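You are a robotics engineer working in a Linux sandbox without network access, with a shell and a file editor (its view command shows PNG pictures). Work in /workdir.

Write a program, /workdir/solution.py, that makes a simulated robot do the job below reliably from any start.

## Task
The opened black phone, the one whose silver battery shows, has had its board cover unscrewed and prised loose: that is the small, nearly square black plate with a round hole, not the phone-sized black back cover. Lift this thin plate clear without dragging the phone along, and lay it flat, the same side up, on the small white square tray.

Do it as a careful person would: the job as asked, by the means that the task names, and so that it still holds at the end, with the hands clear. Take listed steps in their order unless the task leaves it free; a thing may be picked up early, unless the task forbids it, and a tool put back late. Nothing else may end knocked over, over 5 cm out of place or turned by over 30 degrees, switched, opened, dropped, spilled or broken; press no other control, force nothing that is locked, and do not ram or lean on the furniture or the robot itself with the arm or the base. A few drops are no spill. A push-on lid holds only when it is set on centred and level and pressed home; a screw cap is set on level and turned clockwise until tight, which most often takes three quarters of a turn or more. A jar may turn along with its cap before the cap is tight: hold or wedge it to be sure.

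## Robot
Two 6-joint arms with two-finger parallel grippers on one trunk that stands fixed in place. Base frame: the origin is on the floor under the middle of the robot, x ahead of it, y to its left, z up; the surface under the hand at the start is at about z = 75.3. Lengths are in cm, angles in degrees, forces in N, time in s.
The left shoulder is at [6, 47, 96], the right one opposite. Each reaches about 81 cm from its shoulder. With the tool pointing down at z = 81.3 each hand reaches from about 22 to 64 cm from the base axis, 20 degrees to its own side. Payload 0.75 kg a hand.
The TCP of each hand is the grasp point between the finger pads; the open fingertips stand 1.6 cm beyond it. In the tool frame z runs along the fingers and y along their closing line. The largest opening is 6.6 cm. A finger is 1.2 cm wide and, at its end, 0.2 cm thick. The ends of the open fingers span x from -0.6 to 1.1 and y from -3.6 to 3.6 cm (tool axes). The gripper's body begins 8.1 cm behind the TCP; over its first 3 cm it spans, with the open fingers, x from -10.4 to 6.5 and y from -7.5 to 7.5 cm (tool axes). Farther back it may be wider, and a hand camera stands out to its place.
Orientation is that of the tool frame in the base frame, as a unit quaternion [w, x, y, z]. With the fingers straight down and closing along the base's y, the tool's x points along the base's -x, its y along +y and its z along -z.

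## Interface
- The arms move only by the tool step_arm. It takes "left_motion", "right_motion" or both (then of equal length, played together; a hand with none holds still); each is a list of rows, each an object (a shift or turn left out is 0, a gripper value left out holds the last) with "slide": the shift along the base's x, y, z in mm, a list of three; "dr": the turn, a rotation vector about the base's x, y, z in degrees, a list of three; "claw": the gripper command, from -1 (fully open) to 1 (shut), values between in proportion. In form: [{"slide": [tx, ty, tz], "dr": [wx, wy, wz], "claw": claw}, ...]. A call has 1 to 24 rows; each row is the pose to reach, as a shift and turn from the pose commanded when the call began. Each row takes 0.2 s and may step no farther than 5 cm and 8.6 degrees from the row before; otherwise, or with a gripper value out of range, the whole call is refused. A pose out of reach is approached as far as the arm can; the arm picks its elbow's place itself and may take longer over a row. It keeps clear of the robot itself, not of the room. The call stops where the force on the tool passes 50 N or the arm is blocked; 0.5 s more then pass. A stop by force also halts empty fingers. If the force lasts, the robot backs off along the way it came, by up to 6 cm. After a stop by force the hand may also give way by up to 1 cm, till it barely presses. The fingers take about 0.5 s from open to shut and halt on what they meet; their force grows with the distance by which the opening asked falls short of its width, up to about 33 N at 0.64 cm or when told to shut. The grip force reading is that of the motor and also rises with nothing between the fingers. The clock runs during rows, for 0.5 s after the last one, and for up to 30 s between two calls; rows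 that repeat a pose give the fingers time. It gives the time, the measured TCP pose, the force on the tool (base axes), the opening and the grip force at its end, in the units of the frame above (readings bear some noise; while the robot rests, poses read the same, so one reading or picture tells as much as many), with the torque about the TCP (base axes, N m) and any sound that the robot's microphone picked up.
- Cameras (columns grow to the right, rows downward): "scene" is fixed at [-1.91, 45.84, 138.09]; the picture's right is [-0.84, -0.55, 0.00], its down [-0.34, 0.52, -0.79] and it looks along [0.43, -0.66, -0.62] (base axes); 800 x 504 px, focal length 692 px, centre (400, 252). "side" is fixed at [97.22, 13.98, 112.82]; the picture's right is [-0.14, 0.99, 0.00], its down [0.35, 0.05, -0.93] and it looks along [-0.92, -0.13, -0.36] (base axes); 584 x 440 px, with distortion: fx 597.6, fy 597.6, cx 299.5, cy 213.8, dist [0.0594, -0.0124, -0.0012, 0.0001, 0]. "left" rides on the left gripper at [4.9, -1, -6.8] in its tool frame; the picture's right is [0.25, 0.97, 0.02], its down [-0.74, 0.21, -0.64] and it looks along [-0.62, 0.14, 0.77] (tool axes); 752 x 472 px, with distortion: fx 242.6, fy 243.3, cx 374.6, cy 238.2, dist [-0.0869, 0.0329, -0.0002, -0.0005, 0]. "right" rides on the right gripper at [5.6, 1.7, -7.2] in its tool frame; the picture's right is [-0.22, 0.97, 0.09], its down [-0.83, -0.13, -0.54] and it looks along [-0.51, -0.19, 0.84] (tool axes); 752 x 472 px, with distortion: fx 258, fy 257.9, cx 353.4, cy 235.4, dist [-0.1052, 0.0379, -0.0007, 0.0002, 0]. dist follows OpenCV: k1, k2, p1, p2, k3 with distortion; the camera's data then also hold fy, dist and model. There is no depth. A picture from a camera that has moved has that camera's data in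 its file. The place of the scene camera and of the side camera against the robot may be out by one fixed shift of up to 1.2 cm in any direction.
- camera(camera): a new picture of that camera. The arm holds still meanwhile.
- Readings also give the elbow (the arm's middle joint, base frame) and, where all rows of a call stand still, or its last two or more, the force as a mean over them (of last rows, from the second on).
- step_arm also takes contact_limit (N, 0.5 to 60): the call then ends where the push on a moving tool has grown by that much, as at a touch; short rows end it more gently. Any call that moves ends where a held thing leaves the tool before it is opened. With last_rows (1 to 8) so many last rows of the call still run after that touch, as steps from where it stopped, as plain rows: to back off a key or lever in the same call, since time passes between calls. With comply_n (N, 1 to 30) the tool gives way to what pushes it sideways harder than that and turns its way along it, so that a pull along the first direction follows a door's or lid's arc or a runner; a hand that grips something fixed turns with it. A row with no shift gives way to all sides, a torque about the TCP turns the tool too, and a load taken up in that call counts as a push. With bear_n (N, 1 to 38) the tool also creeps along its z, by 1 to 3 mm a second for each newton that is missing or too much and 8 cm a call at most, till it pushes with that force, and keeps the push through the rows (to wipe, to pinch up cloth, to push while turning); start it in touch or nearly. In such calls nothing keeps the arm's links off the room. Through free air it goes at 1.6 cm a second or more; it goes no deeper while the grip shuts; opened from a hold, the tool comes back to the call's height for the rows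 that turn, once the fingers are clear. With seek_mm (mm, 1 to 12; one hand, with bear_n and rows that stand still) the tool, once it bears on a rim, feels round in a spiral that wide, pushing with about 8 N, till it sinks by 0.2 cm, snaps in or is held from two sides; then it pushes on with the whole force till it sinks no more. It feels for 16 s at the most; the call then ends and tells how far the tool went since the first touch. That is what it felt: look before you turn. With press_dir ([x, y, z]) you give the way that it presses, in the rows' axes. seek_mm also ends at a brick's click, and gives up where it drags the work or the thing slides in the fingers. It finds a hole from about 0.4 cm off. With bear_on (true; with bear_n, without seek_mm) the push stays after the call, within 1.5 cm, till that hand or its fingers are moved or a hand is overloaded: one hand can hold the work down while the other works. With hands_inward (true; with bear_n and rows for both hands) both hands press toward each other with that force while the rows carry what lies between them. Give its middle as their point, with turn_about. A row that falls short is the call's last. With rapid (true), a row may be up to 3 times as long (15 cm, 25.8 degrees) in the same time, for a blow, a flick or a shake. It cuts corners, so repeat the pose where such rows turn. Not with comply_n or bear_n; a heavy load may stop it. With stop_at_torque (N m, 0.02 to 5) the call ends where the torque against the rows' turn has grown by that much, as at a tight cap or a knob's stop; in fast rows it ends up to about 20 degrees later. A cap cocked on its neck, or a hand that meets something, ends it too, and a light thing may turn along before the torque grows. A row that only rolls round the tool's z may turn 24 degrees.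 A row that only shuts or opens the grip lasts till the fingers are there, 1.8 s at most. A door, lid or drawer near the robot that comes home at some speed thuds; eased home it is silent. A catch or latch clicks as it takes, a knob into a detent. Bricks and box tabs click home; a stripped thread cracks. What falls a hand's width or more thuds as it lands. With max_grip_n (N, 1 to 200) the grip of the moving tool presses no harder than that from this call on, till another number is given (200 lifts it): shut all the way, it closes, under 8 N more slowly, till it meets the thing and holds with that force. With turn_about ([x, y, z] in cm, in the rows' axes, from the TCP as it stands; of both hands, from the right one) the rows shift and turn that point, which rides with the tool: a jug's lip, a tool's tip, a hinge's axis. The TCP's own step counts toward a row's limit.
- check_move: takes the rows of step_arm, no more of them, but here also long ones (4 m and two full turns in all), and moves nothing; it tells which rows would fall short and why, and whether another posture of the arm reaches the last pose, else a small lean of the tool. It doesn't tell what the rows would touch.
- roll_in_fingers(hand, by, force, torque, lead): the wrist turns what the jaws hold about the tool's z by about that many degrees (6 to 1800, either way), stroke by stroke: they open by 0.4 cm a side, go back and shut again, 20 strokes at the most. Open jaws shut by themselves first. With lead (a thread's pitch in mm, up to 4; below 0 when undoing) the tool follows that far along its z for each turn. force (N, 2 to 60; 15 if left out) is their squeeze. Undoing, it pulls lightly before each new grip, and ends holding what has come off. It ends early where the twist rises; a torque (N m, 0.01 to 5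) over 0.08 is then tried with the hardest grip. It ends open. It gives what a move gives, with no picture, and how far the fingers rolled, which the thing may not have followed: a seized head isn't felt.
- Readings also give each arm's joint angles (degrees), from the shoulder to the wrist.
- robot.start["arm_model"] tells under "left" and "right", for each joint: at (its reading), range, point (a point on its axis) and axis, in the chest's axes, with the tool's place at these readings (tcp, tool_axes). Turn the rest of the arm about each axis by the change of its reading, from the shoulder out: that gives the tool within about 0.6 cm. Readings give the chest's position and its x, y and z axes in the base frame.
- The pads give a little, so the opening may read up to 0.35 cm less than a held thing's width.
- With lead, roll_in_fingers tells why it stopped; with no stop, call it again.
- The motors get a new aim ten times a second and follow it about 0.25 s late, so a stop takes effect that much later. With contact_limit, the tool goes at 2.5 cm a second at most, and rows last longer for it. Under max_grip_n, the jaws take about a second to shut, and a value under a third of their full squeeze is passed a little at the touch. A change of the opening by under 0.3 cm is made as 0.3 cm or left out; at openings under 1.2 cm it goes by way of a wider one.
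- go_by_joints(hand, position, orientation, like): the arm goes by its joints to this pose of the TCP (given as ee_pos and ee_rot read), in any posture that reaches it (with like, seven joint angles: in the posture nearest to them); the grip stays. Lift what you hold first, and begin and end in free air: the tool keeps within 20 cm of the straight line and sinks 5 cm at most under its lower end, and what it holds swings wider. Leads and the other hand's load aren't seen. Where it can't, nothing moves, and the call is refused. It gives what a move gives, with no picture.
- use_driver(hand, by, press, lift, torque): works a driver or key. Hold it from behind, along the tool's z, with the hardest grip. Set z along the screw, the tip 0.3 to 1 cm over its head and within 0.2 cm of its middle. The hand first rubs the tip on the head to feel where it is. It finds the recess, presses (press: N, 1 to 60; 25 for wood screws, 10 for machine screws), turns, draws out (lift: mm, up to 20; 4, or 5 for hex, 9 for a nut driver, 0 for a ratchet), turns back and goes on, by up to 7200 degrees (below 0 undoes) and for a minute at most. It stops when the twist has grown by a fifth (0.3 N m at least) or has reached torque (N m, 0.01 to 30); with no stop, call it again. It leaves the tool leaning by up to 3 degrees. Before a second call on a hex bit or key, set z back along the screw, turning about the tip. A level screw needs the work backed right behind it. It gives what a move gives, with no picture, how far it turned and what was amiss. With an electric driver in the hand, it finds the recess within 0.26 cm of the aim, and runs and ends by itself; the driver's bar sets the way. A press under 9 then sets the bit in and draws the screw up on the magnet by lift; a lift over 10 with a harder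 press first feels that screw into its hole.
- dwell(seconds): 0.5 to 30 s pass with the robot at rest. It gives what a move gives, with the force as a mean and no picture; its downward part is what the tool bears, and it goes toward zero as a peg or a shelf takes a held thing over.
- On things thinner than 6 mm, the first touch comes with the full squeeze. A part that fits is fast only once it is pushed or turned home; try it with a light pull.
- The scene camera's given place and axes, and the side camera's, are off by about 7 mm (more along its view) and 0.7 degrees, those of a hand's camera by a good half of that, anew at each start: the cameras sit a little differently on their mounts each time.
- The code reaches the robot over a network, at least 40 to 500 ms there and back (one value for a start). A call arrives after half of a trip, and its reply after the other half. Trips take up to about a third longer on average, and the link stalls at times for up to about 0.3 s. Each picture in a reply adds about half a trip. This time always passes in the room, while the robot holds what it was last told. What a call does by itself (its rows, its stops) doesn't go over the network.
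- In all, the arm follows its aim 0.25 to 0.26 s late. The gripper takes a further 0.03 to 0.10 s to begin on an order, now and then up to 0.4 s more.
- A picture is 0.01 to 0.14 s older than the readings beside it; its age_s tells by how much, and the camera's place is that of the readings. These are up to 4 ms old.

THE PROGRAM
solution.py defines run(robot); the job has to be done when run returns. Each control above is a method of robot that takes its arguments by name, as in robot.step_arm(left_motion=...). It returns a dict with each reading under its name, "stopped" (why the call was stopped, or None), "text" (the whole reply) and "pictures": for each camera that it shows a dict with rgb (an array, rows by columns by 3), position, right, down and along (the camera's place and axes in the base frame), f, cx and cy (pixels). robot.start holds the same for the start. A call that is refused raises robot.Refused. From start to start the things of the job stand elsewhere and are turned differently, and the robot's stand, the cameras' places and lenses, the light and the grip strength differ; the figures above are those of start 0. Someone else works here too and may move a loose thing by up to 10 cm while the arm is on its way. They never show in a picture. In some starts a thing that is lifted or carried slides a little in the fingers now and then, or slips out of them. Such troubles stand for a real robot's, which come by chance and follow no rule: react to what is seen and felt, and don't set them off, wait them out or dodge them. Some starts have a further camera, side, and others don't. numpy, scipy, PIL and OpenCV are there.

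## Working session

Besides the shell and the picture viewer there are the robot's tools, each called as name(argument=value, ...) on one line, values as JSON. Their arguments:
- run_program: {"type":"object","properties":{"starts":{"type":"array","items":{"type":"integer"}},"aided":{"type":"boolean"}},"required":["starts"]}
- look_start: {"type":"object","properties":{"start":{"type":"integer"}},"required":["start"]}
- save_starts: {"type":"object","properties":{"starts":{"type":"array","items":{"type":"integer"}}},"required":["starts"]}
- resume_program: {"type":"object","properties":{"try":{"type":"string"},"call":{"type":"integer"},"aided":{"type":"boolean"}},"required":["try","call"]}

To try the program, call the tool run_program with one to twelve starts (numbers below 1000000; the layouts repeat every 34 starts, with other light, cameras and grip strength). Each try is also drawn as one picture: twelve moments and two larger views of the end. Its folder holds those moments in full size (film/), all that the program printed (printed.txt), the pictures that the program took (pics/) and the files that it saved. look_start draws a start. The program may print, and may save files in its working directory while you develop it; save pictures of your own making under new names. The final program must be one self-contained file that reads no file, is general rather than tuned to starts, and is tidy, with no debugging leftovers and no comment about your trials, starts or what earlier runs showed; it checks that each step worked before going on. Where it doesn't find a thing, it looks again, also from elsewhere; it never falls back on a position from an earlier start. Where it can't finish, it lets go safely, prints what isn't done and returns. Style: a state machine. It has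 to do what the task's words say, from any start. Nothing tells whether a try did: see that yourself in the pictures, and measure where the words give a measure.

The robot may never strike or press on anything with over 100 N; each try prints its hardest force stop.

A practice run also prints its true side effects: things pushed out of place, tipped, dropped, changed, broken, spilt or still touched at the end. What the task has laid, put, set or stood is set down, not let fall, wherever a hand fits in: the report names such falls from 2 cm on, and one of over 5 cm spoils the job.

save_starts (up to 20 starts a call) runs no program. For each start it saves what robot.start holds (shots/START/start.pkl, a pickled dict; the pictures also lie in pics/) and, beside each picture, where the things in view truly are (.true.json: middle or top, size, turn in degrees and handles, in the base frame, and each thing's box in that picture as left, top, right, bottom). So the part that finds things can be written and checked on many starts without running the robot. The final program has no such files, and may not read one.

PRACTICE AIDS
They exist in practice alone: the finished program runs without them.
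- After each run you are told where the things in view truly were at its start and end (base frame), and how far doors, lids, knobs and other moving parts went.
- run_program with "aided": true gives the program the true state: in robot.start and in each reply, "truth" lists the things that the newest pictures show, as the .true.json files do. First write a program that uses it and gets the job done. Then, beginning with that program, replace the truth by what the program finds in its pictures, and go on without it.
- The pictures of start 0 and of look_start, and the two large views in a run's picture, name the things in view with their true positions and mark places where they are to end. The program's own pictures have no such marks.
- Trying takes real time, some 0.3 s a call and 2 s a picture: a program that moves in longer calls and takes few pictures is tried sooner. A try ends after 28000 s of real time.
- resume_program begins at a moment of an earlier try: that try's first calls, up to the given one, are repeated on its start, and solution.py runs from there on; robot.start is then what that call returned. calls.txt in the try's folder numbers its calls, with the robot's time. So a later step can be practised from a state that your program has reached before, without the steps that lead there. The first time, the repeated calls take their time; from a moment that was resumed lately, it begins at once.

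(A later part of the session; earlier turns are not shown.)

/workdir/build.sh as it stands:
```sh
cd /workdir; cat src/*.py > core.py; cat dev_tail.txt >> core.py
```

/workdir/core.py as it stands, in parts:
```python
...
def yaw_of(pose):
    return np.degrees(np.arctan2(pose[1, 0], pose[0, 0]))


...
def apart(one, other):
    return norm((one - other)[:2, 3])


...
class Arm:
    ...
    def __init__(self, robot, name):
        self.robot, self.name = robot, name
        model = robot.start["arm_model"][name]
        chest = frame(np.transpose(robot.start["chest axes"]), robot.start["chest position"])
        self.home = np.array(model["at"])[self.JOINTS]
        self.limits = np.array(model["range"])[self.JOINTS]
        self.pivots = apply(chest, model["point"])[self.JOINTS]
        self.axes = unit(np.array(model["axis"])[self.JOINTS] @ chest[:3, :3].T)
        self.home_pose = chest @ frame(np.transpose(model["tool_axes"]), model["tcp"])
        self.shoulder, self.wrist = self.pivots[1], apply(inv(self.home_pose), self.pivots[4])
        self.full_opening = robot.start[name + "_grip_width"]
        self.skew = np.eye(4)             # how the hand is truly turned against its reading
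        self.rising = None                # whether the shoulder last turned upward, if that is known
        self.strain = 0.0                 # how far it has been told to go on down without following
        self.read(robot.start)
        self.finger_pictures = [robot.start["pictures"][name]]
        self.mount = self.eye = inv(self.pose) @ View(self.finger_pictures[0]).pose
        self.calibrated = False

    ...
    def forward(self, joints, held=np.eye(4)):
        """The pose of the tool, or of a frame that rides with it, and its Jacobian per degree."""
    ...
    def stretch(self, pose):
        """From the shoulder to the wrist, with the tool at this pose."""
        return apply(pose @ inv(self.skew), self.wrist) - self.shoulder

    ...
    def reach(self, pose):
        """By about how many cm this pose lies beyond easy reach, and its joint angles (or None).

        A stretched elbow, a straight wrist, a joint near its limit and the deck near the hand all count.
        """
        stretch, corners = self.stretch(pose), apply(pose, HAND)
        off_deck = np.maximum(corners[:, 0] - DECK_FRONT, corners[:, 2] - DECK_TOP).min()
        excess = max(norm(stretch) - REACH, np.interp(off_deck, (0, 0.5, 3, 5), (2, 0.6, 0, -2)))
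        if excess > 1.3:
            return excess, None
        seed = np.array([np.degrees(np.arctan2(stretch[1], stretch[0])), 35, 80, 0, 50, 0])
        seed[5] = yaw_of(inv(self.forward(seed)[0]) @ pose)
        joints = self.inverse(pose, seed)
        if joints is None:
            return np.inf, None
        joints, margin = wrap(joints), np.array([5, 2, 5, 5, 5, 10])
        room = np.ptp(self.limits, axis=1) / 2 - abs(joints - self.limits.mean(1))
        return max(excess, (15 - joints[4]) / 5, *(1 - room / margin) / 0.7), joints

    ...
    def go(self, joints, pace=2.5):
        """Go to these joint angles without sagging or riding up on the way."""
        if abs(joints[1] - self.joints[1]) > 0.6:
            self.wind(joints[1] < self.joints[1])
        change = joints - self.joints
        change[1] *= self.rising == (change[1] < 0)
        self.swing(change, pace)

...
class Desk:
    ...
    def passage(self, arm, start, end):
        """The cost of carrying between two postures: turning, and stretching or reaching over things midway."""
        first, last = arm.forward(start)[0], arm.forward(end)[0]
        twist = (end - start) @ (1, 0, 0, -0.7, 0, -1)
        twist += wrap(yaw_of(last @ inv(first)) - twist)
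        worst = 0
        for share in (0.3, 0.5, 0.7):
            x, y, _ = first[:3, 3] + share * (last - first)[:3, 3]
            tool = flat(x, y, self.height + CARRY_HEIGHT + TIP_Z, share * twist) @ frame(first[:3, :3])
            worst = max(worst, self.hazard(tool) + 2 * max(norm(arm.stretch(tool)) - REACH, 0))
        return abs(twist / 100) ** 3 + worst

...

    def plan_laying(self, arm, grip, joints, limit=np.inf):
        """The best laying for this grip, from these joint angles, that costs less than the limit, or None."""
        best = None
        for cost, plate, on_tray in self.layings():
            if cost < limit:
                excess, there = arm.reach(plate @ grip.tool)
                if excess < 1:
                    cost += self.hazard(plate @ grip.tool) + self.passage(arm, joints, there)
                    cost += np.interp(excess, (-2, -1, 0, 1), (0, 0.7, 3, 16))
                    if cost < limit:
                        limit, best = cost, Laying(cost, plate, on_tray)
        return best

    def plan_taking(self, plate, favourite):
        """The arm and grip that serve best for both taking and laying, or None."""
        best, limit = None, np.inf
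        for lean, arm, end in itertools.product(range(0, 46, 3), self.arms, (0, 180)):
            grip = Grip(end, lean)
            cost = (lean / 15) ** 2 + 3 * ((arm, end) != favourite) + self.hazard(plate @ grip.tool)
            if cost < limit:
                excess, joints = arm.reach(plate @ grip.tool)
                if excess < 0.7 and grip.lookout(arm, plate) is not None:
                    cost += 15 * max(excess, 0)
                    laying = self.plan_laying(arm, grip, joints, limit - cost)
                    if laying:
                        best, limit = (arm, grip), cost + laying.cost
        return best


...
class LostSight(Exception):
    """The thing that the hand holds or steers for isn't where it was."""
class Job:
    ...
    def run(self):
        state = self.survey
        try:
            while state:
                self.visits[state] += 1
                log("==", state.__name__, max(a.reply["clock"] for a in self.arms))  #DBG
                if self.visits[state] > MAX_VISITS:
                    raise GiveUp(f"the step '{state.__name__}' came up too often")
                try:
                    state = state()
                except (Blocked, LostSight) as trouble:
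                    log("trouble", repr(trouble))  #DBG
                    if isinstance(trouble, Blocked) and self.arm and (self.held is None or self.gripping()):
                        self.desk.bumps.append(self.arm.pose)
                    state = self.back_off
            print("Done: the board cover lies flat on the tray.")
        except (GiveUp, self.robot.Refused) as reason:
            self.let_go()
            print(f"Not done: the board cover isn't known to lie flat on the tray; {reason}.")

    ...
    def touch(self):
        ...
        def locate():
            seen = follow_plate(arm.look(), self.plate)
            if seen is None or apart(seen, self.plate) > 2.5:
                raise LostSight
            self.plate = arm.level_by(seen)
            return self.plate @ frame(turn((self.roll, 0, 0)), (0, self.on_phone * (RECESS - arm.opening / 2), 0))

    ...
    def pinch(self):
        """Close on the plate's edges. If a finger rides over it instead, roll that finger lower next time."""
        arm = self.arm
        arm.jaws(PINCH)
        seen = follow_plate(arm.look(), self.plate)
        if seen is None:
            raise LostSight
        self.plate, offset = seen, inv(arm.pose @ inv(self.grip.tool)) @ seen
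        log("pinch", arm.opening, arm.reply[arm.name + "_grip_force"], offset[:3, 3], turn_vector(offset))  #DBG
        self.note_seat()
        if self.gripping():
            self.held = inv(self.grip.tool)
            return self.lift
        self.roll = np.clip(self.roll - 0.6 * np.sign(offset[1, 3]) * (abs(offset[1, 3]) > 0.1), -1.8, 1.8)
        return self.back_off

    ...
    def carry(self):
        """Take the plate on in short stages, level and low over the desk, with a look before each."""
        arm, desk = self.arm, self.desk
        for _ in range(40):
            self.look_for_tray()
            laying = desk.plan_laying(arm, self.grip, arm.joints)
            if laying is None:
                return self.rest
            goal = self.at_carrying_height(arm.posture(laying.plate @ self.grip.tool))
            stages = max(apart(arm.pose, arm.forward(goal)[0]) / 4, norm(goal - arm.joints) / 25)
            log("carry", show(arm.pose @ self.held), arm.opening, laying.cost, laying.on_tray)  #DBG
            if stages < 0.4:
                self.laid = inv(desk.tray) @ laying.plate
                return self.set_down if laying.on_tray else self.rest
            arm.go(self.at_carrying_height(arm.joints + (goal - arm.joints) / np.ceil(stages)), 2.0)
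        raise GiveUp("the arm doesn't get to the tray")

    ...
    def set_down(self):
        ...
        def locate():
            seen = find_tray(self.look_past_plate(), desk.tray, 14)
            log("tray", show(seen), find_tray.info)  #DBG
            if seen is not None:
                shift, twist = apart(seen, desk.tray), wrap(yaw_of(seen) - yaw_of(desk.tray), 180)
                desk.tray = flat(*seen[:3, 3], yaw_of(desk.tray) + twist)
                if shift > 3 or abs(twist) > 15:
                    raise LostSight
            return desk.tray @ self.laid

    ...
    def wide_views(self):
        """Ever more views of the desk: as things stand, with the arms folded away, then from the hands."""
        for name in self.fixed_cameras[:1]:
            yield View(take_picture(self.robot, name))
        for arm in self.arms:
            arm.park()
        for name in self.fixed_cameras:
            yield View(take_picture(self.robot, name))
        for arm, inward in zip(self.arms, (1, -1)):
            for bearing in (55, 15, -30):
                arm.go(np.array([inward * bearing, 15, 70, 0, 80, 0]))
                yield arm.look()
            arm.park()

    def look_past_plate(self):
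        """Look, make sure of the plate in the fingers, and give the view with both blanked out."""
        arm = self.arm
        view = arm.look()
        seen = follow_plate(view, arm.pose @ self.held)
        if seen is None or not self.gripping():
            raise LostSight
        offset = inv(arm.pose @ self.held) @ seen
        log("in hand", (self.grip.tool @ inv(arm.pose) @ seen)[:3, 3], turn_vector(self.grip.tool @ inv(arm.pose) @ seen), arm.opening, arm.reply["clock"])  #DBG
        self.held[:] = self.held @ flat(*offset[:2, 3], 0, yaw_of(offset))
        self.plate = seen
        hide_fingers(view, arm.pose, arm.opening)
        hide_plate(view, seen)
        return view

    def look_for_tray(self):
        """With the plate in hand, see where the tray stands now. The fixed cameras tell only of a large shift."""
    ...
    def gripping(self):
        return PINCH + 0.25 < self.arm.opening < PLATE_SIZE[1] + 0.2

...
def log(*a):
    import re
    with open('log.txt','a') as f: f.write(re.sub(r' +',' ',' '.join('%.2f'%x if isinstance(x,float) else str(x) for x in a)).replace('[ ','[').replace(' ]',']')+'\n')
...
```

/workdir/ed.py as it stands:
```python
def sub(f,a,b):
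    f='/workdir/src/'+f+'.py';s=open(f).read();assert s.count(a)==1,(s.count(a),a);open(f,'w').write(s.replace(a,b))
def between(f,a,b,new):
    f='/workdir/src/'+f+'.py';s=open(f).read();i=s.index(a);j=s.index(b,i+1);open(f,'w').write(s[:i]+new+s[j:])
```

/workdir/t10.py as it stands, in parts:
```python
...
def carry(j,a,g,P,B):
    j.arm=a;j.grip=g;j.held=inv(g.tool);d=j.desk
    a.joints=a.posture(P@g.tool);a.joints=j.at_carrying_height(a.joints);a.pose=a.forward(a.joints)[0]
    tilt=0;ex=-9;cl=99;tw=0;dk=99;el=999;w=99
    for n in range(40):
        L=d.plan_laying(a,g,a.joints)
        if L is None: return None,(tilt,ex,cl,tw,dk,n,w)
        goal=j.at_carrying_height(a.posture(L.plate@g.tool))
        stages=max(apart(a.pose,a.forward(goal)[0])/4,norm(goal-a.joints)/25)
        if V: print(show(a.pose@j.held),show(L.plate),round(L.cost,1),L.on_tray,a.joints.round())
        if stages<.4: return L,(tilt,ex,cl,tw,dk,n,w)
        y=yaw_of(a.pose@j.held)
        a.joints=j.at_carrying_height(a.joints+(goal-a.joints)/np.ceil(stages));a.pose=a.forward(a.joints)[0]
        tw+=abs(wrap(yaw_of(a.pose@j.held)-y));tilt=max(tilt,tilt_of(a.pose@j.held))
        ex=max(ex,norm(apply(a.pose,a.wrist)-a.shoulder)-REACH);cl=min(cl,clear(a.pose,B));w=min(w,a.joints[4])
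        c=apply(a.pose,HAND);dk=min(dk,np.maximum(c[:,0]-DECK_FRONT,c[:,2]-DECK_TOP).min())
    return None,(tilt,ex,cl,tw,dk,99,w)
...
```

```bash
cd /workdir && cat > e.py <<'EOF'
from ed import *
sub('d_arm','''        seed = np.array([np.degrees(np.arctan2(stretch[1], stretch[0])), 35, 80, 0, 50, 0])
        seed[5] = yaw_of(inv(self.forward(seed)[0]) @ pose)
''','''        seed = np.array([self.mirror * np.degrees(np.arctan2(stretch[1], stretch[0])), 35, 80, 0, 50, 0])
        seed[5] = self.mirror * yaw_of(inv(self.forward(seed)[0]) @ pose)
''')
sub('d_arm','''        self.home_pose = chest''','''        self.mirror = np.sign(self.axes[0, 2])
        self.home_pose = chest''')
sub('f_job','''        for arm, inward in zip(self.arms, (1, -1)):
            for bearing in (55, 15, -30):
                arm.go(np.array([inward * bearing, 15, 70, 0, 80, 0]))
''','''        for arm in self.arms:
            for bearing in (55, 15, -30):
                arm.go(np.array([bearing, 15, 70, 0, 80, 0]))
''')
sub('e_plan','''        twist = (end - start) @ (1, 0, 0, -0.7, 0, -1)
''','''        twist = arm.forward((start + end) / 2)[1][5] @ (end - start)
''')
sub('e_plan','''    def plan_laying(self, arm, grip, joints, limit=np.inf):
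        """The best laying for this grip, from these joint angles, that costs less than the limit, or None."""
''','''    def plan_laying(self, arm, grip, taken, now, limit=np.inf):
        """The best laying that costs less than the limit, or None.

        The joint angles are those at which the plate was taken and those at which it is held now.
        """
''')
sub('e_plan','''self.passage(arm, joints, there)
''','''self.passage(arm, taken, there) + norm(there - now) / 60
''')
sub('e_plan','''self.plan_laying(arm, grip, joints, limit - cost)''','''self.plan_laying(arm, grip, joints, joints, limit - cost)''')
sub('f_job','''        arm, desk = self.arm, self.desk
        for _ in range(40):
            self.look_for_tray()
            laying = desk.plan_laying(arm, self.grip, arm.joints)
''','''        arm, desk, taken = self.arm, self.desk, self.arm.joints
        for _ in range(40):
            self.look_for_tray()
            laying = desk.plan_laying(arm, self.grip, taken, arm.joints)
''')
EOF
python e.py && sh build.sh && sed -i 's/plan_laying(a,g,a.joints)/plan_laying(a,g,q0,a.joints)/; s/^    tilt=0;/    q0=a.joints;tilt=0;/' t10.py && (python t10.py; python t10.py 1 & python t10.py 2; wait)
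```

```text
tilt stretch pathbox endbox deck wrist legs
0  l0,21 tw117 0.3 -0.2 20.1 19.7 9.2 58.6 0.0 0.4s
1  l0,0 tw62 0.3 -1.9 99.0 99.0 5.9 51.8 0.0 0.2s
2  r0,12 tw80 0.0 -1.7 15.2 14.6 11.2 59.2 0.0 0.3s
3  r0,27 tw29 0.0 -2.8 9.2 9.0 12.4 45.7 0.0 0.3s
4  r0,12 tw36 0.3 -1.6 9.7 8.6 7.4 52.1 0.0 0.7s
5  l0,3 tw71 r0,0 tw58 0.5 -2.2 6.2 5.8 9.9 60.6 1.0 1.0s
6  l0,0 tw75 0.3 -1.3 13.5 12.3 5.5 51.5 0.0 0.3s
7  l180,0 tw5 r0,3 tw68 0.0 -1.1 5.2 3.0 10.6 52.0 1.0 1.3s
8  l180,18 tw3 0.0 -2.0 19.5 19.1 5.4 35.7 0.0 0.3s
9  l180,3 tw89 0.0 -6.9 21.8 21.2 4.8 47.6 0.0 0.2s
10  l180,0 tw60 r180,0 tw43 0.2 -6.8 12.9 11.8 4.3 48.9 1.0 0.9s
11  r0,0 tw6 0.0 -4.6 2.7 1.7 8.4 41.2 0.0 0.2s
12  r0,21 tw34 0.5 -2.5 7.5 6.8 6.5 42.5 0.0 0.3s
13  r0,3 tw51 0.3 -1.5 7.1 5.6 9.6 51.0 0.0 0.4s
14  r0,15 tw1 0.2 -2.8 20.1 19.7 15.8 45.5 0.0 0.2s
15  r0,0 tw22 0.0 -2.4 10.4 9.1 11.0 48.2 0.0 0.1s
16  r0,0 tw46 0.0 -6.8 7.3 5.9 7.3 46.6 0.0 0.2s
17  l0,3 tw69 r0,0 tw11 0.2 -3.2 8.1 7.4 7.8 52.7 1.0 1.6s
18  l180,21 tw33 0.3 -1.3 13.9 13.4 6.3 31.6 0.0 0.4s
19  l180,3 tw20 0.3 -3.2 99.0 99.0 4.6 53.6 0.0 0.1s
20  r0,27 tw90 0.4 -5.0 10.6 10.5 4.3 44.4 0.0 1.3s
21  l180,18 tw25 r0,0 tw31 0.5 -1.7 7.6 6.2 18.1 49.0 1.0 0.8s
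22  l0,3 tw87 0.0 -1.9 99.0 99.0 7.3 58.4 0.0 0.3s
23  r0,0 tw48 0.0 -6.3 8.4 7.3 5.9 34.3 0.0 0.3s
24  r0,9 tw20 0.0 -1.7 11.0 10.0 12.2 54.9 0.0 0.4s
25  l180,12 tw2 0.2 -1.7 28.4 28.1 10.6 58.2 0.0 0.2s
26  r0,27 tw42 0.2 -8.8 14.7 14.6 3.8 39.9 0.0 0.6s
27  r0,0 tw3 0.4 -1.3 5.1 4.1 7.1 40.0 0.0 0.2s
28  r0,18 tw78 0.4 -6.5 13.3 12.8 3.2 48.5 0.0 0.6s
29  l180,30 tw47 0.3 -2.4 25.0 25.0 3.6 35.6 0.0 0.4s
30  r0,9 tw58 0.3 -2.4 22.0 21.8 5.7 54.2 0.0 0.2s
31  r0,36 tw4 0.0 -1.7 12.6 12.6 18.7 35.6 0.0 0.3s
32  r0,0 tw89 0.0 -2.8 25.1 24.5 6.0 51.8 0.0 0.3s
33  l180,21 tw9 0.3 -1.8 24.7 24.5 8.2 44.9 0.0 0.3s
11 False [-8.9 -0.5  0.7]  NONE None
17 True [  8.4  -2.  -21. ]  l180,6 tw2 r0,0 tw81 [ 0.17 -1.75  1.24  0.69 11.17 49.38  1.  ]
58 relays [47 10]
27 True [  0.9  -6.9 -26.2]  r0,0 tw23 [ 0.38 -1.15  1.27  1.45  7.48 37.08  0.  ]
27 True [ 4.2 -1.7  7.1]  r0,0 tw10 [ 0.38 -1.06  1.39  0.51  7.38 43.01  0.  ]
57 relays [49  8]
```

```bash
cd /workdir && cat > e.py <<'EOF'
from ed import *
sub('f_job','''                    log("trouble", repr(trouble))  #DBG
''','''                    log("trouble", repr(trouble))  #DBG
                    print(f"The step '{state.__name__}' was cut short: {trouble}")
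''')
sub('f_job','''apart(seen, self.plate) > 2.5:
                raise LostSight
''','''apart(seen, self.plate) > 2.5:
                raise LostSight("the plate isn't where it lay")
''')
sub('f_job','''        if seen is None:
            raise LostSight
''','''        if seen is None:
            raise LostSight("the plate isn't between the fingers")
''')
sub('f_job','''not self.gripping():
            raise LostSight
''','''not self.gripping():
            raise LostSight("the plate isn't in the fingers")
''')
sub('f_job','''abs(twist) > 15:
                    raise LostSight
''','''abs(twist) > 15:
                    raise LostSight("the tray isn't where it stood")
''')
EOF
python e.py && sh build.sh && cp core.py solution.py && grep -c "raise LostSight$" solution.py
```

```text
0
```

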